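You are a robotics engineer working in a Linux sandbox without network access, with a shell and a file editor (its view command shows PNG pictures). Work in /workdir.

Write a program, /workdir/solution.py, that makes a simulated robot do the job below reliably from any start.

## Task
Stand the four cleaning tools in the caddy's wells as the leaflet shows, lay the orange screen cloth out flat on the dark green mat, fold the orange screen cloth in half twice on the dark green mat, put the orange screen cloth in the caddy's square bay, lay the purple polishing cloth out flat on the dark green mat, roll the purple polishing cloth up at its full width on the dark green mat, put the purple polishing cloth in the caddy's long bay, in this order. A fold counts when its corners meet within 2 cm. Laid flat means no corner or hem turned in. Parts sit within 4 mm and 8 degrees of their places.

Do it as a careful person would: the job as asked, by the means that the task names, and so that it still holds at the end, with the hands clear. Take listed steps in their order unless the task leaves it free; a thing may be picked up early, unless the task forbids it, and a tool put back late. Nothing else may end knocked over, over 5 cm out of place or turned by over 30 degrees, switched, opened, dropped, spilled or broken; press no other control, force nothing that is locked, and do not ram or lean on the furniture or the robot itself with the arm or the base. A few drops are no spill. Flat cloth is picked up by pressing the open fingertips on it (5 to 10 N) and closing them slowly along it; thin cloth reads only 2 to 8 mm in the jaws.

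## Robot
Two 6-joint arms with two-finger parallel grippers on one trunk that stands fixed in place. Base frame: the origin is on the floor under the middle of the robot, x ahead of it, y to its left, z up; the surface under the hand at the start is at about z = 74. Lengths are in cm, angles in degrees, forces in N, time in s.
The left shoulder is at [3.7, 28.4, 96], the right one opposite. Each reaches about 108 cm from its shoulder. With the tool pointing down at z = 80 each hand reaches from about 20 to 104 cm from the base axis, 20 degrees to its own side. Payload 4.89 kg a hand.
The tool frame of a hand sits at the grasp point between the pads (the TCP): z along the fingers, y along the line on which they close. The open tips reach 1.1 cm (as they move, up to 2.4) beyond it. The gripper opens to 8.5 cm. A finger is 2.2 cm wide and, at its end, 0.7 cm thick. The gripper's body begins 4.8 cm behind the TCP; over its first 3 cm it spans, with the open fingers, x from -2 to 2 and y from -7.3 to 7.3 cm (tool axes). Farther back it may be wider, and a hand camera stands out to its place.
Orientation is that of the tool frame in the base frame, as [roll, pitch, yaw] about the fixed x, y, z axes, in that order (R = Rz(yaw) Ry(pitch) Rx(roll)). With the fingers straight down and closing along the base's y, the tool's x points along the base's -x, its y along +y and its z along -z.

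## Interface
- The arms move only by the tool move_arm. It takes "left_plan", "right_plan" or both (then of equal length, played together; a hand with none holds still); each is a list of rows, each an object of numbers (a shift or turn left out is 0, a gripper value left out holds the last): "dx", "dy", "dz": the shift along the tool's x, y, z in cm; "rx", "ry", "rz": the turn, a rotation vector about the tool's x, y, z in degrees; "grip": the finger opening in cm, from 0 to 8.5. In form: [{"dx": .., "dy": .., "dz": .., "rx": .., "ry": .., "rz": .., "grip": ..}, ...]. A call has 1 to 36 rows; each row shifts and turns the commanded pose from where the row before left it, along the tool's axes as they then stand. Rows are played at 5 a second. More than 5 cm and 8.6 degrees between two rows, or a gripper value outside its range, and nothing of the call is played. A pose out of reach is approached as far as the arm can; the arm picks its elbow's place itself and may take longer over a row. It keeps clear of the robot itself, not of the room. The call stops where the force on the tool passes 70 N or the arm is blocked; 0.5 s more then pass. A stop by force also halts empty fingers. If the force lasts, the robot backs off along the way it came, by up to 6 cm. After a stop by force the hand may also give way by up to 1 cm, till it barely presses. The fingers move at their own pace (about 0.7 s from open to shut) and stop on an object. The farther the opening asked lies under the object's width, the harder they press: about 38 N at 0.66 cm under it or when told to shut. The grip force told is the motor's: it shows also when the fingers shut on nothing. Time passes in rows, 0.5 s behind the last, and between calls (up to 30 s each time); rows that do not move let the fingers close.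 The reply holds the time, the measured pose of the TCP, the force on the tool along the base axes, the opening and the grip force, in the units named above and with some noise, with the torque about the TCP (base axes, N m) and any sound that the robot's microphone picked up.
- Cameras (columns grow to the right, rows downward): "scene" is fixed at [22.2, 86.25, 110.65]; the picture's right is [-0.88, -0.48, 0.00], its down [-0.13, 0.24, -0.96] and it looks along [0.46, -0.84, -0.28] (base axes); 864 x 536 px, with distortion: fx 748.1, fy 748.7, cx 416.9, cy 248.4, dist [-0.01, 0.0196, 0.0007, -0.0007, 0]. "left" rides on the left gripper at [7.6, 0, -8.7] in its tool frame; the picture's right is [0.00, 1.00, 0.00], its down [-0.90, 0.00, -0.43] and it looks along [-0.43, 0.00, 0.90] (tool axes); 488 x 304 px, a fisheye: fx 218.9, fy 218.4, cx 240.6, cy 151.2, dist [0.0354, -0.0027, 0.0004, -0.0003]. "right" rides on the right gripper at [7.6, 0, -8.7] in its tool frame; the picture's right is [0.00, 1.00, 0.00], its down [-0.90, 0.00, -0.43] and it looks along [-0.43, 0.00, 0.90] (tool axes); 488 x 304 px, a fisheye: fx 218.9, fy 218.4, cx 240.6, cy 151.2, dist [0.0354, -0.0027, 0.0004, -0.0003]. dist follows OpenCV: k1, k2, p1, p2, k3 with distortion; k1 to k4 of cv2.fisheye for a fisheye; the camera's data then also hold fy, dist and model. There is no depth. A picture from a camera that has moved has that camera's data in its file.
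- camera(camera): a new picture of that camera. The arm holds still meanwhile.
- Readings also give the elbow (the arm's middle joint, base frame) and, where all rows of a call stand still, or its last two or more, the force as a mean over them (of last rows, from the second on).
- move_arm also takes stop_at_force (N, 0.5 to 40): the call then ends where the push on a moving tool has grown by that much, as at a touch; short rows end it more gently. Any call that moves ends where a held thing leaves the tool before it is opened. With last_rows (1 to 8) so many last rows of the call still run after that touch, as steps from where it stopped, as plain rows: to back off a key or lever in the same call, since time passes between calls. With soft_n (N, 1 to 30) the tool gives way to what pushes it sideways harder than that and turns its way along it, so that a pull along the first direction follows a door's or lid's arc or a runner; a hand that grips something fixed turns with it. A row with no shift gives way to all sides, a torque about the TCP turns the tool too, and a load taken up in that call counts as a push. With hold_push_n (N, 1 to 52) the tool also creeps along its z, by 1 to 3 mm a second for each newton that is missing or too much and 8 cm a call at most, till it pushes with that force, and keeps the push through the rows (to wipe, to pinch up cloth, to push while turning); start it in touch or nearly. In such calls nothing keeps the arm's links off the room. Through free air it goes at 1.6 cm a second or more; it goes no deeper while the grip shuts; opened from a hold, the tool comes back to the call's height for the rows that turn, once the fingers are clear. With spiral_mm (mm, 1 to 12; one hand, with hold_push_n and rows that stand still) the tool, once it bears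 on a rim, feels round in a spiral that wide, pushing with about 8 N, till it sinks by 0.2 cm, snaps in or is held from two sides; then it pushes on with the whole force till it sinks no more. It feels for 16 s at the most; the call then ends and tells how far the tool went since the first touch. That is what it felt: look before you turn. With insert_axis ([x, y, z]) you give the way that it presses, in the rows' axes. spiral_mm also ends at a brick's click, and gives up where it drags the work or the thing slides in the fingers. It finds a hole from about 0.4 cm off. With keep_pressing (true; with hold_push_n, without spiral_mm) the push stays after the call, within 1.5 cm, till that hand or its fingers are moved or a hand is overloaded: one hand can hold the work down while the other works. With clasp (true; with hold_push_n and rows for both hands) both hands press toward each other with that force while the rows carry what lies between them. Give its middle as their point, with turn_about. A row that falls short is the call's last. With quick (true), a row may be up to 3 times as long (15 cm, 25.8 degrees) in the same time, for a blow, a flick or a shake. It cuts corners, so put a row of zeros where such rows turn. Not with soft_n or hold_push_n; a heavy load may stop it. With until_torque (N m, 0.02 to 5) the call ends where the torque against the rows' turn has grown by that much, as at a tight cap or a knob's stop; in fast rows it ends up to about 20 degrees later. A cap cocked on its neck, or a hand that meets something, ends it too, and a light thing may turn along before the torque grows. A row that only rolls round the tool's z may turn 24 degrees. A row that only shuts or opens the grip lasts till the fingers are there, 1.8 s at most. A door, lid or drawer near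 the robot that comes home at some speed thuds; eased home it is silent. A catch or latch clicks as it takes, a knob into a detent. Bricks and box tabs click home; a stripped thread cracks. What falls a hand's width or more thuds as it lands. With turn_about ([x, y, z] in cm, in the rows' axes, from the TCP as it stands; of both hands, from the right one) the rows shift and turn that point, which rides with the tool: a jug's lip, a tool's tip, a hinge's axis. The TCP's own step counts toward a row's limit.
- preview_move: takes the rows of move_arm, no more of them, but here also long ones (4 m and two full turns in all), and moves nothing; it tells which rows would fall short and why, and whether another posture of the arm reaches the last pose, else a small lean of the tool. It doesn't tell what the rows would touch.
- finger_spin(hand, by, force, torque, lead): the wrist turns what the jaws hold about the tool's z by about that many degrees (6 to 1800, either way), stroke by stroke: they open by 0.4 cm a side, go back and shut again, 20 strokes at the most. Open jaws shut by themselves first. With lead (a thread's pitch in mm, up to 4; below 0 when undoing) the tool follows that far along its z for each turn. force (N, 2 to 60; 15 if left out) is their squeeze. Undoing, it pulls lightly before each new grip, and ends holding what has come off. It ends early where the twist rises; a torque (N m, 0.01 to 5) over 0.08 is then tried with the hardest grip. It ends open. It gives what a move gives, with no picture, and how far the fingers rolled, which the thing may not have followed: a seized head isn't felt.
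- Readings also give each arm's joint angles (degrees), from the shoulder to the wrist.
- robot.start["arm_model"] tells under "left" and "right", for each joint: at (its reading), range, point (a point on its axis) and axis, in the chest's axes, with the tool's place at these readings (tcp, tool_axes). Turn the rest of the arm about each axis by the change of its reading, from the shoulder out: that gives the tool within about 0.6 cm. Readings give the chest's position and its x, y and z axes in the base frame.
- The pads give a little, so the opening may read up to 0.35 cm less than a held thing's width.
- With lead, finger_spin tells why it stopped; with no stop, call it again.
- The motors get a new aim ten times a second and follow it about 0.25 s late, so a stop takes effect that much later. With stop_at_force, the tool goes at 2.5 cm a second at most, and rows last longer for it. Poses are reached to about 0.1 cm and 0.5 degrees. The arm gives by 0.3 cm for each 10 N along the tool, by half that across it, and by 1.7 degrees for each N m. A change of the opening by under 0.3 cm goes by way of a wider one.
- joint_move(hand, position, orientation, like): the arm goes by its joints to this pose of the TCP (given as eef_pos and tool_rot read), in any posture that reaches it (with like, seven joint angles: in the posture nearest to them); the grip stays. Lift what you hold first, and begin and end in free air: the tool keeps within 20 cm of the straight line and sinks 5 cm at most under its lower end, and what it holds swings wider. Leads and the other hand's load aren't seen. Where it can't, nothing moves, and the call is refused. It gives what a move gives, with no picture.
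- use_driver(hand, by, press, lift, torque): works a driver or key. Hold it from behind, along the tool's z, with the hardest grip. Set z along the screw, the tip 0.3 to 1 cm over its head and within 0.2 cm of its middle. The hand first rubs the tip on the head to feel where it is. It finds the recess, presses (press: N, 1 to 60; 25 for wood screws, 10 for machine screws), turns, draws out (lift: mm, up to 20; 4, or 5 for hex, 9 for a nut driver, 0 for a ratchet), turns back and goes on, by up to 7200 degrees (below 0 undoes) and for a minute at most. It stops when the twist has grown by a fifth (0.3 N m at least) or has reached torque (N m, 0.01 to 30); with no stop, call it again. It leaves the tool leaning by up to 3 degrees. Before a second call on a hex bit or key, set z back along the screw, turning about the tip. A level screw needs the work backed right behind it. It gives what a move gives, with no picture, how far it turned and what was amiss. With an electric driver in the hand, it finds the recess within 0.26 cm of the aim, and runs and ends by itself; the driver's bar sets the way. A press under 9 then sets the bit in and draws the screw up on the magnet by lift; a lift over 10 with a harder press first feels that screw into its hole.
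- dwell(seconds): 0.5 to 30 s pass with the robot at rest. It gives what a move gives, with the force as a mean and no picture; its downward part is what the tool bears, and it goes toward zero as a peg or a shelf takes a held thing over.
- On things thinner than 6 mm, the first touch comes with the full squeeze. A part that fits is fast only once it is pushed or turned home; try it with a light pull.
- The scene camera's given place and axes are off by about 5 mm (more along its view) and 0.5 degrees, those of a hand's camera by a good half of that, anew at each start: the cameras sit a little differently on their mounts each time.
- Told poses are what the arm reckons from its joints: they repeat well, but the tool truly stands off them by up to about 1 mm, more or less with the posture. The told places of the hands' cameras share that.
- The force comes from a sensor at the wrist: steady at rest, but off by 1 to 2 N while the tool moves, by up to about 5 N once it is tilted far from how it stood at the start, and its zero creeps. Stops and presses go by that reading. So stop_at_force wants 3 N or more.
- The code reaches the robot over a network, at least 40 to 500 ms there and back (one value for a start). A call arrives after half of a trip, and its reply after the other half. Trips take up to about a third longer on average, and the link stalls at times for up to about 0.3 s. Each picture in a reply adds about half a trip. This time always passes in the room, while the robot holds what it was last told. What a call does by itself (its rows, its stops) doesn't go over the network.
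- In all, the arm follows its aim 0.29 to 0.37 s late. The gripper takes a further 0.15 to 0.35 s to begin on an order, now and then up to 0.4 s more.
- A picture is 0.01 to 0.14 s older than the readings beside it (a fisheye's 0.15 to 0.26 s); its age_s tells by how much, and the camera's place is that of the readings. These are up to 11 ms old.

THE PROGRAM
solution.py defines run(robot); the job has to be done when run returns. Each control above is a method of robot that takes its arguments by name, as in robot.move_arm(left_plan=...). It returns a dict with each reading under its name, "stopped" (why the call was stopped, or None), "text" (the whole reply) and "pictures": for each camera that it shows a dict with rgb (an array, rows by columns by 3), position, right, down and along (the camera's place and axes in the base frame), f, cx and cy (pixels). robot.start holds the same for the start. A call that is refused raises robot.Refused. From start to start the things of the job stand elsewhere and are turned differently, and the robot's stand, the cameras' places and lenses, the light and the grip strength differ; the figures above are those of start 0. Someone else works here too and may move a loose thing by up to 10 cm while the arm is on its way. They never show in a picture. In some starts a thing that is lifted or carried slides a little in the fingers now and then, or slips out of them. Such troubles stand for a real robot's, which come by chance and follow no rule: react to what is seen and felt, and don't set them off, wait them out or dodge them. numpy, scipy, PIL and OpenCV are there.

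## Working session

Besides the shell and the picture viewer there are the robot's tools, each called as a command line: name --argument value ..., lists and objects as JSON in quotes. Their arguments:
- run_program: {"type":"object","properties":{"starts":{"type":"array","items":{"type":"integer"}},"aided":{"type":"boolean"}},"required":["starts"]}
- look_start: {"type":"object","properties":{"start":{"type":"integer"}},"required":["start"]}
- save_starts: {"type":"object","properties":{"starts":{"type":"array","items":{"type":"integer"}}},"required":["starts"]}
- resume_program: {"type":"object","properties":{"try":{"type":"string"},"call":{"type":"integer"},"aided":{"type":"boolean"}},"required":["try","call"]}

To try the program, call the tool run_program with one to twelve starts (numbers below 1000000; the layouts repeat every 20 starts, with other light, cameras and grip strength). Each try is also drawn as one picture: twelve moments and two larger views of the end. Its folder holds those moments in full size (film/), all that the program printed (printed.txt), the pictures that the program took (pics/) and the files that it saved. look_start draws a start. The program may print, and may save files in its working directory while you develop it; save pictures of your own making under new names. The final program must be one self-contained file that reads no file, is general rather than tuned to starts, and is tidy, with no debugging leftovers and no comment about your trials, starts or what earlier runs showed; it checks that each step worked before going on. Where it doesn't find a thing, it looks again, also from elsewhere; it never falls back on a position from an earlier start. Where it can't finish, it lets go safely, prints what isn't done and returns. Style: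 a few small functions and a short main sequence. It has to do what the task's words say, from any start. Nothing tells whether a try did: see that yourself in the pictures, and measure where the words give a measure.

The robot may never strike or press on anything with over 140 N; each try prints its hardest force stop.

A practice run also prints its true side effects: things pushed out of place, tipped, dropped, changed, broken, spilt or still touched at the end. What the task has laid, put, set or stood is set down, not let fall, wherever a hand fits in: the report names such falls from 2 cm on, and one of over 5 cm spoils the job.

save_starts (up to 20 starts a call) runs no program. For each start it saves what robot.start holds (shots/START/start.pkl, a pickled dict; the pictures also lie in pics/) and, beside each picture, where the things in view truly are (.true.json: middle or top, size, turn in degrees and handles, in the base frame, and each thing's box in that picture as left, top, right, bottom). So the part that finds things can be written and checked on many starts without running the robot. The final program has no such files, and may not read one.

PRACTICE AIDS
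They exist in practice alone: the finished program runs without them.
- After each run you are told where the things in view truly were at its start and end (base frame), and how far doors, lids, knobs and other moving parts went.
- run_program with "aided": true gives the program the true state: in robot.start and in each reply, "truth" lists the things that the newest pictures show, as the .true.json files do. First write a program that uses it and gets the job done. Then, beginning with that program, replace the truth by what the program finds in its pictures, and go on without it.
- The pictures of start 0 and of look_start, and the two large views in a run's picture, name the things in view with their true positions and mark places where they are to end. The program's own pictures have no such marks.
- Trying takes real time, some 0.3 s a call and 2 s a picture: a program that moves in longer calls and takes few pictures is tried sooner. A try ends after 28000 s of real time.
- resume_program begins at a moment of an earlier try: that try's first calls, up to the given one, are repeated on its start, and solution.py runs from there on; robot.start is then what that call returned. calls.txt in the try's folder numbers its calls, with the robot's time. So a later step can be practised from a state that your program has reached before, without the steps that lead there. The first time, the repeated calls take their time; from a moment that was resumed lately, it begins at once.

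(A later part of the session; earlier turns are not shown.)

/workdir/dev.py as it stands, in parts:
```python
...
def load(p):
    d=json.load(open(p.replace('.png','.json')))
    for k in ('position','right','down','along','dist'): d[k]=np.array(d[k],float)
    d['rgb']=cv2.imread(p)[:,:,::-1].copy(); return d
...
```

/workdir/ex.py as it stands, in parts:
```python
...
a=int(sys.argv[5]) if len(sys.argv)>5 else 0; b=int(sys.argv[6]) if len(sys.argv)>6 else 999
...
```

```bash
cd /workdir && cat src/dbg.py src/main_t.py; cat b.sh t1.py two.sh ex.py; head -c 600 src/state.py
```

```text
# ---- DEV ONLY
import time, pickle, json
_T0=time.time()
def log(*a):
    with open('log.txt','a') as o: print(*a,file=o)
_move,_look=Rig.play,Rig.look
def _m(self,rows,**o):
    r=_move(self,rows,**o)
    if r and 'as much as was asked' not in r: log('   STOP',self.state['clock'],r)
    for l in self.state['text'].split('\n'):
        if not l.startswith(('clock','left_','right_','chest','left joints','right joints','stopped','stops so far')): log('   TXT',self.state['clock'],l[:250])
    return r
Rig.play=_m
_N=[0]
def _l(self,hand):
    if hand!="scene": self.settle()
    r=self.robot.camera(camera=hand); p=r['pictures'][hand]
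    if r.get('truth'):
        self.truth=getattr(self,'truth',{}); self.truth.update({t['name']:t for t in r['truth']})
    import sys
    f=sys._getframe(1); names=[]
    while f and len(names)<4:
        if not f.f_code.co_name.startswith('<'): names.append(f.f_code.co_name)
        f=f.f_back
    with open('looks.jsonl','a') as o:
        o.write(json.dumps(dict(n=_N[0],cloth=getattr(self,'cloth',''),hand=hand,clock=self.state['clock'],by=names,position=[float(x) for x in p['position']],mount=[float(x) for x in self.mount.get(hand,[])],width=self.state.get(hand+'_grip_width'),pos=self.state.get(hand+'_eef_pos'),rot=self.state.get(hand+'_tool_rot'),truth=r.get('truth')))+'\n')
    _N[0]+=1
    return View(p,self.mount[hand],Pose(self.pos(hand),self.rot(hand),self.width(hand))) if hand!='scene' else None
Rig.look=_l
def say(rig,*a):
    log(f"[{rig.state['clock']:.0f}s/{time.time()-_T0:.0f} p{_N[0]}]",*[np.round(x,2).tolist() if isinstance(x,(np.ndarray,float)) else x for x in a])
def init_truth(rig):
    rig.truth={t['name']:t for t in rig.robot.start.get('truth',[])}
def terr(rig,name,p):
    t=getattr(rig,'truth',{}).get(name)
    return '' if not t else f"true-est {np.round(np.array(t['centre'][:2])-p[:2],2)} z {t.get('foot_top_z')} tilt {t.get('tilt')}"
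def tcloth(rig,c):
    t=getattr(rig,'truth',{}).get(c.name)
    if not t: return ''
    K=np.array(t['own_corners']); return f"T {np.round(dist(K,np.roll(K,1,0)),1)} top {t['top_z']-74:.1f} open {t['lies_open']}"
def run(robot):
    try: main(robot)
    except Exception:
        import traceback; log('CRASH',traceback.format_exc())
LIMIT=[9999]
STATE={}
def snap(rig,c,tag=''):
    rig.settle(); rig.look('scene'); t=rig.truth.get(c.name); say(rig,'SNAP',tag,np.array(t['own_corners']),t['top_z'],[rig.width(h) for h in HANDS])
def resume(robot,k):
    rig=Rig(robot); m,mat,cad=STATE[k]; rig.mount={h:np.array(v) for h,v in m.items()}; mat=Frame(np.array(mat[0]),mat[1]); rig.table_edge=mat.centre[0]-21.5
    return rig,mat,Frame(np.array(cad[0]),cad[1])
def withdraw(rig,hands,opening):
    rig.move({h:[Pose(rig.pos(h)+UP*opening*0.35,grip=opening),Pose(),Pose(),Pose(rig.pos(h)+UP*opening*0.5+rig.rot(h).apply([0,0,-3.5]))] for h in hands},speed=6)
    lift_off(rig,hands)
def double(rig,grips,way,end,half,opening,c):
    ok=pinch(rig,grips,opening); snap(rig,c,'pinch')
    mid=np.mean([g.place for g in grips.values()],0)
    def st(p,z,t): return {h:Grip(at(p+g.place-mid,TABLE+z),g.yaw,way*t) for h,g in grips.items()}
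    carry(rig,[st(mid,half+1,0),st(end-way*(half+9),half+0.5,0)],10); snap(rig,c,'hang')
    carry(rig,[st(end-way*x,z,t) for x,z,t in ((half+7,half-1.5,0),(half-2,half-5,10),(5,3,45),(2,1.4,50))],10); snap(rig,c,'down')
    withdraw(rig,list(grips),2.0); snap(rig,c,'free')
def fold_test(robot):
    rig,mat,caddy=resume(robot,8); c=ORANGE
    P=find_cloth(rig,c,mat,mat.centre); K=box_of(P); out=outward(K[:2])
    grips={h:Grip(K.mean(0)+turned(out,90)*SIDE[h]*8.5,bearing(out)-90*SIDE[h]) for h in HANDS}
    double(rig,grips,-out,mat.centre-out*6.5,13.2,PINCH,c)
    P=find_cloth(rig,c,mat,mat.centre); K=box_of(P); out=outward(K[1:3]); say(rig,dist(K[0],K[1]),dist(K[1],K[2]))
    grips={'left':Grip(K[1]+unit(K[2]-K[1])*5-out*1.7,bearing(out)-90,out*3)}
    pinch(rig,grips,4.2,K.mean(0)); snap(rig,c,'pinch2')
    swing(rig,grips,-out*(dist(K[0],K[1])-7.8),50,1.9,0.4); snap(rig,c,'down2')
    withdraw(rig,['left'],2.5); snap(rig,c,'free2')
    P=find_cloth(rig,c,mat,mat.centre); K=box_of(P); say(rig,dist(K[0],K[1]),dist(K[1],K[2]))
def ends_at(rig,h,y,c):
    v=rig.look(h); P=v.patch(largest(v.colour(*c.colour))); P=P[abs(P[:,1]-y)<2.5]
    return np.percentile(P[:,0],[0.5,99.5])
def roll_test(robot):
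    rig,mat,caddy=resume(robot,0); c=PURPLE
    P=find_cloth(rig,c,mat,mat.centre); K=box_of(P); out=outward(K[:2])
    rear={h:K[:2].mean(0)+turned(out,90)*SIDE[h]*7 for h in HANDS}
    def across(d): return {h:Grip(rear[h]-out*d,bearing(out)-90*SIDE[h]) for h in HANDS}
    def go(st,speed=12): return rig.move({h:[tips_at(h,at(across(d)[h].place,TABLE+z),across(d)[h].yaw,out*t)._replace(grip=g) for d,z,t,g in st] for h in HANDS},speed)
    for k in range(8):
        grips={h:g._replace(lean=out*min(2+3*k,10)) for h,g in across(1.5).items()}
        if pinch(rig,grips,4.6,K.mean(0)-out*300):
            if k in(1,3): snap(rig,c,'pinch')
            swing(rig,grips,-out*2.6,55,1.4+0.15*k,0.4)
        withdraw(rig,HANDS,2.5+0.2*k); snap(rig,c,'free')
        go([(4,13,0,8)],20)
        E={h:ends_at(rig,h,rear[h][1],c) for h in HANDS}; say(rig,'ends',E['left'],E['right'])
        for h in HANDS: rear[h][0]=E[h][1]
        if max(np.ptp(e) for e in E.values())<6: break
    P=find_cloth(rig,c,mat,mat.centre)
def main(robot):
    t=robot.start['clock']
    if t>670: return roll_test(robot)
    if t>500: return fold_test(robot)
    rig=Rig(robot); LIMIT[0]=640
    mat,views=survey(rig); say(rig,mat); rig.table_edge=mat.centre[0]-21.5
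    travel(rig, {"left": resting("left", mat)})
    caddy = find_caddy(rig, mat.centre + [3, -47])
    caddy=stand_tools(rig,mat,caddy,views); say(rig,'TOOLS done')
    pickle.dump((rig.mount,tuple(mat),tuple(caddy)),open('state.pkl','wb'))
    if abs(caddy.yaw)>110:
        return lay_flat(rig,ORANGE,mat,mat.centre+[-7,33])
    c=find_cloth(rig,ORANGE,mat,mat.centre+[-7,33]).mean(0)
    pinch(rig,{'left':Grip(c,0)},7); carry(rig,[{'left':Grip(at(p,z),0)} for p,z in((c,95),(mat.centre,95),(mat.centre,78))]); put_down(rig,['left'])
    travel(rig,{'left':resting('left',mat)})
    pinch(rig,{'right':Grip(mat.centre,0)},7)
    travel(rig,{'right':reachable('right',at(placed(caddy,SQUARE_BAY),TABLE+8),facing())},TABLE+30); let_go(rig,'right',8.5)
    P=lay_flat(rig,PURPLE,mat,mat.centre+[16,32])
cd /workdir; cat src/[0-9]*.py src/dbg.py src/${1:-main_t}.py src/state.py > solution.py; python3 -c "import ast;ast.parse(open('/workdir/solution.py').read())"
from dev import *
from fake import Fake
S=lib('solution.py'); S.log=lambda *a:print(*a[1:3],end=' | ') if a[1] in('ACT','tail','next') else 0
S.snap=lambda *a:0
L=looks('runs/013_start8'); mat=S.Frame(np.array([59.8,7]),0)
rig=S.Rig(Fake()); rig.table_edge=38; it=iter([35,37,39,39,41,42,43,46,47,48,48,48]+[48]*30)
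S.Rig.look=lambda self,h: None if h=='scene' else view(S,L[next(it)])
S.lay_flat(rig,S.ORANGE,mat,mat.centre+[-7,30]); print(min(S.spare_reach(h,p,r) for h,p,r,g in rig.robot.trace))
f=Fake(); S.fold_test(f); print(min(S.spare_reach(h,p,r) for h,p,r,g in f.trace))
L=looks('runs/013_start0'); it=iter([52]*30)
f=Fake(); S.roll_test(f); print(min(S.spare_reach(h,p,r) for h,p,r,g in f.trace))
cd /workdir; date; cut -c1-170 runs/$1*/log.txt | tail -n +6; grep -v SNAP runs/$2*/log.txt | cut -c1-150; python3 ex.py $1 O 240 7 6; cp v/a.png v/b.png; H=120 python3 ex.py $2 P 240 7 1; python3 -c "
import cv2,numpy as np
cv2.imwrite('v/a.png',np.vstack([cv2.imread('v/b.png'),cv2.imread('v/a.png')]))"
import sys,re
from dev import *
S=lib()
# ex.py run O|P w cols [from to]: all looks, scene crops and top views
run=glob.glob('runs/'+sys.argv[1]+'*')[0]; c=S.ORANGE if sys.argv[2]=='O' else S.PURPLE; w=int(sys.argv[3]); n=int(sys.argv[4])
a=int(sys.argv[5]) if len(sys.argv)>5 else 0; b=int(sys.argv[6]) if len(sys.argv)>6 else 999
A={int(m[1])-1:m[2] for m in re.finditer(r'p(\d+)\] (?:ACT|SNAP) (\S+)',open(run+'/log.txt').read())}
ims=[];lab=[];H=int(os.environ.get('H',110))
for l in looks(run):
    if l.get('cloth')!=c.name or not a<=l['n']<=b: continue
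    if l['hand']=='scene':
        if os.environ.get('NS'): continue
        p=load(l['file']); t=tru(l).get(c.name)
        if not t: continue
        u,v=proj(p,t['centre']).astype(int); u=min(max(u,H),864-H); v=min(max(v,H),536-H)
        im=cv2.resize(np.clip(p['rgb']*1.4,0,255).astype(np.uint8)[v-H:v+H,u-H:u+H],(600,600),interpolation=cv2.INTER_CUBIC)
    elif 'ends_at' in l['by'] and not os.environ.get('E'): continue
    else:
        h=float(os.environ.get('HALF',17 if c is S.ORANGE else 22)); im=cloth_top(S,l,c,half=h,res=h/200,marks=False)
    ims.append(im); lab.append(f"{l['n']} {A.get(l['n'],'')}")
sheet(ims,n,w=w,labels=lab)
STATE[0]=({'left': [0.37406426317661773, 0.12196876341375679, -0.029467424297427713, 0.013911456842969154, 0.15293106867528686, 0.11852778738738864], 'right': [-0.10159019011939448, 0.4329280453290035, 0.13857233885416362, -0.01837109946997754, -0.4459925822638505, 0.32950077769399866]}, ([64.85298464558572, 1.8360205666646572], -0.004736166981289869), ([68.13531358626791, -45.21043721262738], 47.47490219075431))
STATE[8]=({'left': [0.14380518733802455, 0.12653293474608546, -0.16218919887547198, 0.11018919411366249, 0.09610215751938025, 0.37864268661316564], 'right': [0.08703197890324105, -0.1
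```

```bash
cd /workdir; ls runs; cat dev.py; cat fake.py; cat start0/pics/000_scene.true.json 2>/dev/null | head -100; ls shots | head; ls shots/0 shots/0/pics
```

```text
002_start0
003_start0
003_start12
003_start19
003_start5
004_start1
004_start14
004_start16
004_start17
004_start6
004_start9
005_start0
005_start11
005_start2
005_start3
005_start5
005_start7
006_start0
006_start3
006_start4
006_start9
007_start0
007_start10
007_start4
007_start8
008_start0
008_start10
008_start4
008_start8
009_start0
010_start0
010_start10
010_start13
010_start4
010_start8
011_start0
011_start10
011_start15
011_start4
011_start8
012_start0
012_start10
012_start15
012_start4
012_start8
013_start0
013_start10
013_start13
013_start15
013_start4
013_start8
014_start8
015_start0
016_start8
017_start0
018_start8
019_start0
020_start8
021_start0
022_start8
023_start0
import json,cv2,numpy as np,glob,os,pickle
def load(p):
    d=json.load(open(p.replace('.png','.json')))
    for k in ('position','right','down','along','dist'): d[k]=np.array(d[k],float)
    d['rgb']=cv2.imread(p)[:,:,::-1].copy(); return d
def proj(pic,P):
    P=np.asarray(P,float); q=(P-pic['position'])@np.array([pic['right'],pic['down'],pic['along']]).T
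    k=pic['dist']
    if pic['model']=='fisheye':
        r=np.hypot(q[...,0],q[...,1])+1e-9; t=np.arctan2(r,q[...,2]); t2=t*t
        s=t*(1+t2*(k[0]+t2*(k[1]+t2*(k[2]+t2*k[3]))))/r; x,y=q[...,0]*s,q[...,1]*s
    else:
        a,b=q[...,0]/q[...,2],q[...,1]/q[...,2]; r=a*a+b*b; s=1+r*(k[0]+r*(k[1]+r*k[4]))
        x=a*s+2*k[2]*a*b+k[3]*(r+2*a*a); y=b*s+k[2]*(r+2*b*b)+2*k[3]*a*b
    return np.stack([pic['cx']+pic['f']*x,pic['cy']+pic['fy']*y],-1)
def top(pic,c,half,z,res=0.05,yaw=0):
    """up = +x, left = +y"""
    g=np.arange(half,-half,-res); X,Y=np.meshgrid(g,g,indexing='ij'); a=np.radians(yaw)
    P=np.stack([c[0]+X*np.cos(a)-Y*np.sin(a),c[1]+X*np.sin(a)+Y*np.cos(a),0*X+z],-1)
    uv=proj(pic,P).astype(np.float32)
    return cv2.remap(pic['rgb'],uv[...,0],uv[...,1],cv2.INTER_CUBIC)
def sheet(ims,cols,name='v/a.png',w=None,rgb=True,labels=None):
    if w: ims=[cv2.resize(i,(w,int(round(i.shape[0]*w/i.shape[1]))),interpolation=cv2.INTER_AREA) for i in ims]
    H=max(i.shape[0] for i in ims);W=max(i.shape[1] for i in ims)
    rows=-(-len(ims)//cols); o=np.zeros((rows*H,cols*W,3),np.uint8)
    for k,i in enumerate(ims):
        if i.ndim==2: i=np.dstack([i]*3)
        o[k//cols*H:k//cols*H+i.shape[0],k%cols*W:k%cols*W+i.shape[1]]=i
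        if labels: cv2.putText(o,str(labels[k]),(k%cols*W+4,k//cols*H+H-6),0,.45,(255,0,0),1,cv2.LINE_AA)
    cv2.imwrite(name,o[:,:,::-1] if rgb else o)
def looks(run):
    """all looks of a run, in order, with their pictures"""
    L=[json.loads(l) for l in open(run+'/looks.jsonl')]
    F=[f for f in sorted(glob.glob(run+'/pics/*.png'),key=lambda f:int(os.path.basename(f).split('_')[0])) if not os.path.basename(f).startswith('000_')]
    F=F[len(F)-len(L):] if len(F)>len(L) else F
    for l,f in zip(L,F): l['file']=f
    return L
def lib(*parts):
    import types; m=types.ModuleType('s')
    for f in (parts or sorted(glob.glob('/workdir/src/[0-9]*.py'))): exec(compile(open(f).read(),f,'exec'),m.__dict__)
    return m
def view(S,l,mount=None):
    return S.View(load(l['file']),np.array(l['mount']) if mount is None else mount,S.Pose(np.array(l['pos']),S.Rotation.from_euler('xyz',l['rot'],degrees=True),l['width']))
def u8(v): return np.clip(v.rgb,0,255).astype(np.uint8)
def tru(l): return {t['name']:t for t in l['truth'] or []}
np.set_printoptions(precision=2,suppress=True,linewidth=200)
def cloth_top(S,l,cloth,half=21,res=.14,marks=True,centre=None):
    v=view(S,l); P,whole=S.spot_cloth(v,cloth); c=centre if centre is not None else (S.middle_of(P) if P is not None else v.eye[:2])
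    G=S.grid(c,half,res)[::-1,::-1]; im=np.clip(S.sample(v.rgb,v.pixels(S.at(G,74.2)))*(1.1 if cloth is S.ORANGE else 1.5),0,255).astype(np.uint8)
    px=lambda p:tuple(np.round(((c+half-np.array(p)[:2])/res)[::-1]).astype(int).tolist())
    if marks and P is not None:
        for p in P[::3]: cv2.circle(im,px(p),0,(255,255,255))
        if S.area(P)>.6*np.prod(cloth.size):
            K=S.spread_corners(P,cloth.size); cv2.polylines(im,[np.array([px(k) for k in K])],True,(255,255,0))
    t=tru(l).get(cloth.name)
    if t:
        for k in t['own_corners']: cv2.circle(im,px(k),2,(0,255,0),-1)
    return im
"""kinematic stand-in for the robot: checks that rows are legal and code runs"""
import numpy as np
from scipy.spatial.transform import Rotation as R
class Fake:
    class Refused(Exception): pass
    def __init__(s):
        s.p={'left':np.array([60,19,103.]),'right':np.array([53,-17,103.])}; s.r={h:R.from_euler('y',180,degrees=True) for h in s.p}; s.g={h:8.5 for h in s.p}; s.t=0; s.start=s.st(); s.trace=[]
    def st(s):
        d=dict(clock=s.t,stopped=None,text='clock')
        for h in s.p: d.update({h+'_eef_pos':s.p[h].tolist(),h+'_tool_rot':s.r[h].as_euler('xyz',degrees=True).tolist(),h+'_grip_width':max(s.g[h],.24),h+'_grip_force':0,h+'_contact_force':[0,0,0]})
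        return d
    def dwell(s,seconds): s.t+=seconds; return s.st()
    def move_arm(s,left_plan=None,right_plan=None,**o):
        if left_plan and right_plan: assert len(left_plan)==len(right_plan)
        for h,P in (('left',left_plan),('right',right_plan)):
            for r in P or []:
                d=np.array([r.get(k,0) for k in('dx','dy','dz')]); w=np.array([r.get(k,0) for k in('rx','ry','rz')],float)
                q=3 if o.get('quick') else 1
                assert np.linalg.norm(d)<=5*q and np.linalg.norm(w)<=8.6*q and 0<=r.get('grip',0)<=8.5,(r,)
                assert all(type(x) in (int,float) for x in r.values()),r
                s.p[h]=s.p[h]+s.r[h].apply(d); s.r[h]=s.r[h]*R.from_rotvec(w,degrees=True); s.g[h]=r.get('grip',s.g[h]); s.trace.append((h,s.p[h],s.r[h],s.g[h]))
        s.t+=len(left_plan or right_plan)/5+.7
        return s.st()
0
1
10
11
12
13
14
15
16
17
shots/0:
pics
start.pkl

shots/0/pics:
000_left.json
000_left.png
000_left.true.json
000_right.json
000_right.png
000_right.true.json
000_scene.json
000_scene.png
000_scene.true.json
```

View /workdir/start0/pics/000_scene.png

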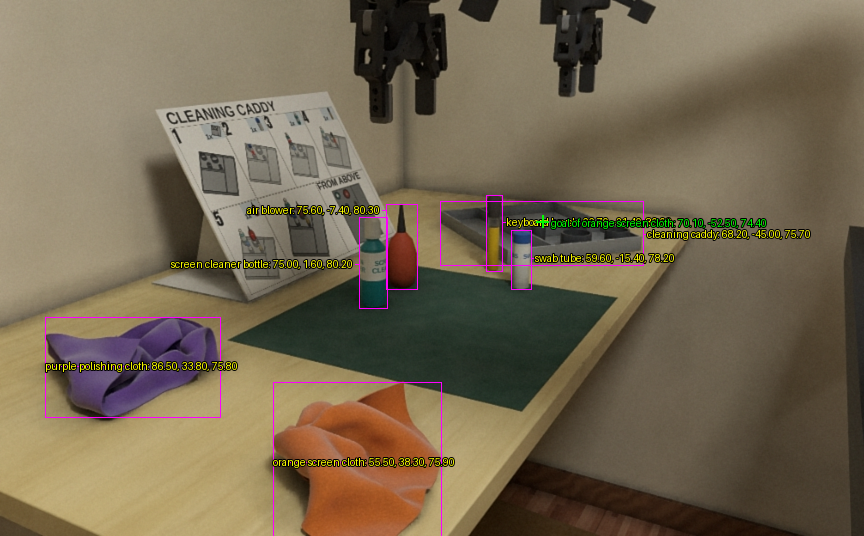

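```bash
cd /workdir && python3 -c "
import json
d=json.load(open('shots/0/pics/000_scene.true.json'))
for t in (d if isinstance(d,list) else d.get('things',d)): print(t)
"; for r in 016 018 020 022; do echo == $r; cut -c1-200 runs/$r*/log.txt; done
```

```text
{'name': 'cleaning caddy', 'centre': [68.2, -45.0, 75.7], 'size': [26.2, 31.0, 3.4], 'yaw': 48.0, 'tilt': 0, 'foot_top_z': [74.0, 77.4], 'box': [440, 201, 643, 265]}
{'name': 'swab tube', 'centre': [59.6, -15.4, 78.2], 'size': [2.7, 2.7, 8.5], 'yaw': -163.0, 'tilt': 0, 'foot_top_z': [74.0, 82.5], 'box': [511, 230, 531, 289]}
{'name': 'screen cleaner bottle', 'centre': [75.0, 1.6, 80.2], 'size': [3.6, 3.6, 12.4], 'yaw': -169.0, 'tilt': 0, 'foot_top_z': [74.0, 86.4], 'box': [359, 217, 387, 308]}
{'name': 'keyboard brush', 'centre': [66.7, -21.4, 80.0], 'size': [2.4, 2.4, 12.1], 'yaw': -119.0, 'tilt': 0, 'foot_top_z': [74.0, 86.1], 'box': [486, 195, 502, 271]}
{'name': 'air blower', 'centre': [75.6, -7.4, 80.3], 'size': [4.6, 4.6, 12.6], 'yaw': 142.0, 'tilt': 0, 'foot_top_z': [74.0, 86.6], 'box': [386, 204, 417, 289]}
{'name': 'orange screen cloth', 'centre': [55.5, 38.3, 75.9], 'corners': [[62.0, 31.7, 74.4], [53.3, 47.4, 74.4], [46.9, 48.0, 74.2], [55.3, 28.0, 77.8]], 'top_z': 79.6, 'own_corners': [[58.2, 39.1, 74.1], [61.3, 30.7, 74.1], [55.3, 28.0, 77.8], [46.9, 48.0, 74.2]], 'lies_open': 0.31, 'box': [273, 382, 441, 537]}
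{'name': 'dark green mat', 'top': [64.8, 2.0, 74.0], 'size': [37.6, 38.0], 'yaw': -90.0}
{'name': "caddy's square bay", 'top': [70.1, -52.5, 74.4], 'size': [17.2, 17.6], 'yaw': 48.0}
{'name': 'purple polishing cloth', 'centre': [86.5, 33.8, 75.8], 'corners': [[97.1, 36.1, 74.7], [80.6, 43.2, 75.9], [79.8, 27.7, 74.3], [86.7, 22.9, 74.1]], 'top_z': 79.1, 'own_corners': [[82.1, 31.4, 74.1], [86.7, 22.9, 74.1], [93.9, 29.3, 74.3], [84.5, 34.3, 78.7]], 'lies_open': 0.28, 'box': [45, 317, 220, 417]}
== 016
[581s/20 p1] pinched [0.23, 0.21]
[582s/24 p2] SNAP pinch [[71.6, 24.6, 74.1], [71.3, -0.9, 74.1], [48.2, -1.0, 74.5], [48.2, 24.9, 74.1]] 75.5 [0.23, 0.21]
[588s/43 p3] SNAP hang [[76.5, 19.8, 75.5], [77.2, -5.9, 75.3], [76.0, -6.0, 75.7], [76.2, 18.9, 76.0]] 88.6 [0.23, 0.21]
[594s/64 p4] SNAP down [[67.2, 19.7, 75.5], [67.2, -5.8, 74.5], [66.5, -6.4, 74.5], [67.1, 19.6, 75.2]] 76.4 [0.23, 0.21]
[601s/73 p5] SNAP free [[67.2, 19.7, 75.5], [67.2, -5.8, 74.5], [66.5, -6.4, 74.5], [67.1, 19.6, 75.2]] 75.5 [2.04, 1.99]
[612s/81 p6] 26.91 13.87
[627s/123 p6] pinched [0.67]
[628s/130 p7] SNAP pinch [[67.7, 17.6, 75.3], [67.3, -3.8, 74.4], [66.2, -5.2, 74.5], [67.2, 18.0, 75.2]] 78.2 [0.67, 8.48]
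[634s/146 p8] SNAP hang [[65.4, -4.8, 77.5], [66.2, -10.1, 77.6], [65.8, -9.7, 75.7], [64.1, -6.6, 76.2]] 89.7 [0.32, 8.48]
[640s/165 p9] SNAP down [[67.5, 2.4, 74.1], [66.1, 1.2, 75.1], [65.4, -0.6, 75.4], [65.7, -0.5, 74.1]] 77.8 [0.32, 8.48]
[646s/174 p10] SNAP free [[67.5, 2.4, 74.1], [66.1, 1.2, 75.1], [65.4, -0.5, 75.5], [65.7, -0.4, 74.1]] 77.0 [1.99, 8.48]
[651s/178 p11] 15.07 14.43
[662s/206 p11] pinched [1.01]
[666s/217 p12] SNAP lift [[67.5, 2.2, 74.1], [64.9, 5.7, 83.5], [64.4, -2.0, 74.6], [65.8, 0.6, 74.1]] 89.8 [0.97, 8.48]
[670s/229 p13] SNAP low [[67.5, 2.2, 74.1], [64.1, 5.9, 75.0], [64.2, -2.0, 74.6], [65.8, 0.7, 74.1]] 78.6 [0.97, 8.48]
[683s/259 p14] SNAP set [[67.5, 2.2, 74.1], [63.7, 5.9, 74.9], [64.6, -2.1, 74.4], [65.7, 1.4, 74.2]] 78.1 [6.09, 8.48]
== 018
[584s/31 p1] pinched [0.23, 0.36]
[585s/36 p2] SNAP pinch [[71.6, 24.6, 74.1], [71.4, -1.0, 74.1], [48.3, -1.0, 74.5], [48.3, 24.8, 74.1]] 75.6 [0.23, 0.36]
[592s/54 p3] SNAP hang [[76.4, 19.5, 75.3], [77.3, -6.1, 75.4], [76.0, -6.1, 75.7], [76.1, 18.9, 75.9]] 88.6 [0.23, 0.21]
[598s/74 p4] SNAP down [[67.4, 19.6, 75.5], [67.2, -5.8, 74.6], [66.5, -6.3, 74.5], [67.1, 19.6, 75.2]] 76.2 [0.23, 0.21]
[604s/84 p5] SNAP free [[67.4, 19.6, 75.5], [67.2, -5.8, 74.5], [66.5, -6.4, 74.5], [67.1, 19.6, 75.2]] 75.5 [2.04, 1.99]
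[616s/91 p6] 26.96 13.9
[626s/109 p6] pinched [0.53]
[628s/114 p7] SNAP pinch2 [[66.0, 18.6, 78.1], [67.0, -4.5, 74.4], [66.2, -5.3, 74.5], [65.8, 19.6, 76.3]] 78.1 [0.53, 8.53]
[634s/138 p8] SNAP down2 [[65.2, -7.9, 75.4], [67.0, -4.5, 74.3], [66.3, -5.1, 74.4], [64.6, -5.2, 74.8]] 77.5 [0.32, 8.53]
[641s/148 p9] SNAP free2 [[65.9, -8.3, 74.5], [67.1, -4.4, 74.3], [66.4, -5.0, 74.4], [65.1, -5.1, 74.7]] 77.0 [2.52, 8.53]
[645s/152 p10] 15.57 14.41
[660s/185 p10] pinched [0.67]
[665s/199 p11] SNAP lift [[66.9, -1.1, 77.5], [68.7, 1.1, 79.2], [67.6, 1.1, 78.8], [67.8, -0.2, 80.7]] 94.5 [0.4, 8.53]
[671s/220 p12] SNAP low [[64.9, 0.7, 74.1], [65.6, 4.1, 74.4], [65.2, 3.7, 74.3], [64.3, 3.1, 74.2]] 76.8 [0.4, 8.53]
[678s/230 p13] SNAP set [[64.9, 0.7, 74.1], [65.6, 4.1, 74.4], [65.2, 3.7, 74.3], [64.3, 3.1, 74.2]] 76.7 [3.99, 8.53]
[683s/234 p14] 15.08 13.75
[701s/266 p14] pinched [0.67]
[706s/287 p15] SNAP lift [[52.9, 15.4, 95.7], [51.5, 16.1, 93.3], [51.8, 15.7, 93.2], [51.3, 16.2, 94.4]] 95.7 [0.44, 8.53]
[711s/309 p16] SNAP low [[65.4, 1.9, 77.5], [63.4, 3.3, 76.1], [63.6, 3.0, 75.7], [63.6, 3.0, 77.2]] 78.8 [0.44, 8.53]
[718s/319 p17] SNAP set [[64.9, 1.4, 74.1], [64.0, 3.9, 75.2], [64.0, 3.9, 74.3], [64.3, 3.5, 74.9]] 77.8 [4.03, 8.53]
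[723s/322 p18] 14.94 13.02
[735s/345 p18] pinched [0.63]
[740s/365 p19] SNAP lift [[76.0, -6.4, 82.8], [75.8, -4.1, 84.3], [75.7, -4.4, 84.4], [76.5, -4.2, 84.5]] 95.4 [0.63, 8.53]
[746s/384 p20] SNAP low [[66.9, 1.4, 74.2], [65.9, 4.3, 74.1], [65.1, 3.6, 74.9], [66.3, 4.3, 74.1]] 78.5 [0.63, 8.53]
[752s/393 p21] SNAP set [[66.7, 1.5, 74.1], [65.7, 4.4, 74.1], [64.9, 3.6, 74.9], [66.1, 4.4, 74.2]] 78.1 [4.03, 8.53]
== 020
[584s/39 p1] pinched [0.36, 0.27]
[586s/44 p2] SNAP pinch [[71.6, 24.6, 74.1], [71.4, -0.9, 74.1], [48.2, -1.0, 74.5], [48.2, 24.9, 74.1]] 75.5 [0.36, 0.27]
[593s/68 p3] SNAP hang [[76.7, 19.8, 75.4], [76.9, -5.7, 75.2], [75.7, -5.9, 75.6], [76.3, 18.8, 75.9]] 88.6 [0.21, 0.23]
[599s/91 p4] SNAP down [[67.4, 19.6, 75.2], [67.2, -5.8, 74.6], [66.5, -6.3, 74.6], [67.1, 19.8, 75.0]] 76.5 [0.21, 0.23]
[605s/103 p5] SNAP free [[67.4, 19.6, 75.2], [67.1, -5.8, 74.6], [66.4, -6.3, 74.5], [67.0, 19.8, 75.0]] 75.5 [1.99, 2.04]
[617s/114 p6] 26.94 13.86
[627s/139 p6] pinched [0.23]
[628s/146 p7] SNAP pinch2 [[67.2, 17.1, 74.9], [67.2, -5.6, 74.4], [66.4, -6.3, 74.5], [66.4, 17.9, 76.0]] 76.0 [0.23, 8.53]
[634s/167 p8] SNAP down2 [[67.1, 0.0, 76.1], [67.2, -5.7, 74.4], [66.4, -6.3, 74.4], [68.1, 14.3, 74.1]] 77.7 [0.23, 8.53]
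[641s/179 p9] SNAP free2 [[66.4, -0.6, 76.3], [67.0, -6.2, 74.4], [66.4, -6.4, 74.3], [68.1, 14.3, 74.1]] 77.4 [2.56, 8.53]
[645s/184 p10] 22.32 14.07
== 022
[574s/21 p1] touch [0.25, 0.27]
[584s/77 p1] pinched [0.23, 0.36] [0.13, 0.15]
[585s/88 p2] SNAP pinch [[71.6, 24.6, 74.1], [71.4, -1.0, 74.1], [48.3, -1.0, 74.5], [48.3, 24.8, 74.1]] 75.6 [0.23, 0.36]
[592s/126 p3] SNAP hang [[76.4, 19.6, 75.3], [77.3, -6.0, 75.4], [76.0, -6.1, 75.7], [76.1, 18.9, 75.9]] 88.6 [0.23, 0.21]
[598s/167 p4] SNAP down [[67.5, 19.5, 75.2], [67.2, -5.8, 74.5], [66.4, -6.4, 74.5], [67.1, 19.7, 75.1]] 76.2 [0.23, 0.21]
[604s/187 p5] SNAP free [[67.5, 19.5, 75.2], [67.2, -5.8, 74.5], [66.4, -6.4, 74.5], [67.1, 19.7, 75.1]] 75.3 [2.04, 1.99]
[616s/212 p6] 26.98 13.9
[621s/222 p6] touch [0.24]
[626s/248 p6] pinched [0.88] [0.15]
[627s/257 p7] SNAP pinch2 [[65.1, 15.3, 76.7], [67.2, -5.7, 74.4], [66.4, -6.3, 74.5], [65.5, 16.7, 76.3]] 76.7 [0.88, 8.53]
[634s/283 p8] SNAP down2 [[65.1, -5.1, 75.5], [67.2, -5.7, 74.4], [66.5, -6.3, 74.4], [67.0, 8.9, 74.3]] 78.0 [0.92, 8.53]
[640s/296 p9] SNAP free2 [[65.5, -5.6, 74.6], [67.2, -5.7, 74.3], [66.5, -6.3, 74.3], [67.2, 8.6, 74.3]] 77.6 [2.52, 8.53]
[645s/301 p10] 19.24 15.04
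```

```bash
cd /workdir && python3 ex.py 020 O 240 7; cp v/a.png v/b.png; python3 ex.py 018 O 240 7;  python3 -c "
import cv2,numpy as np
cv2.imwrite('v/a.png',np.vstack([cv2.imread('v/a.png'),cv2.imread('v/b.png')]))"
```

```text
(no output)
```

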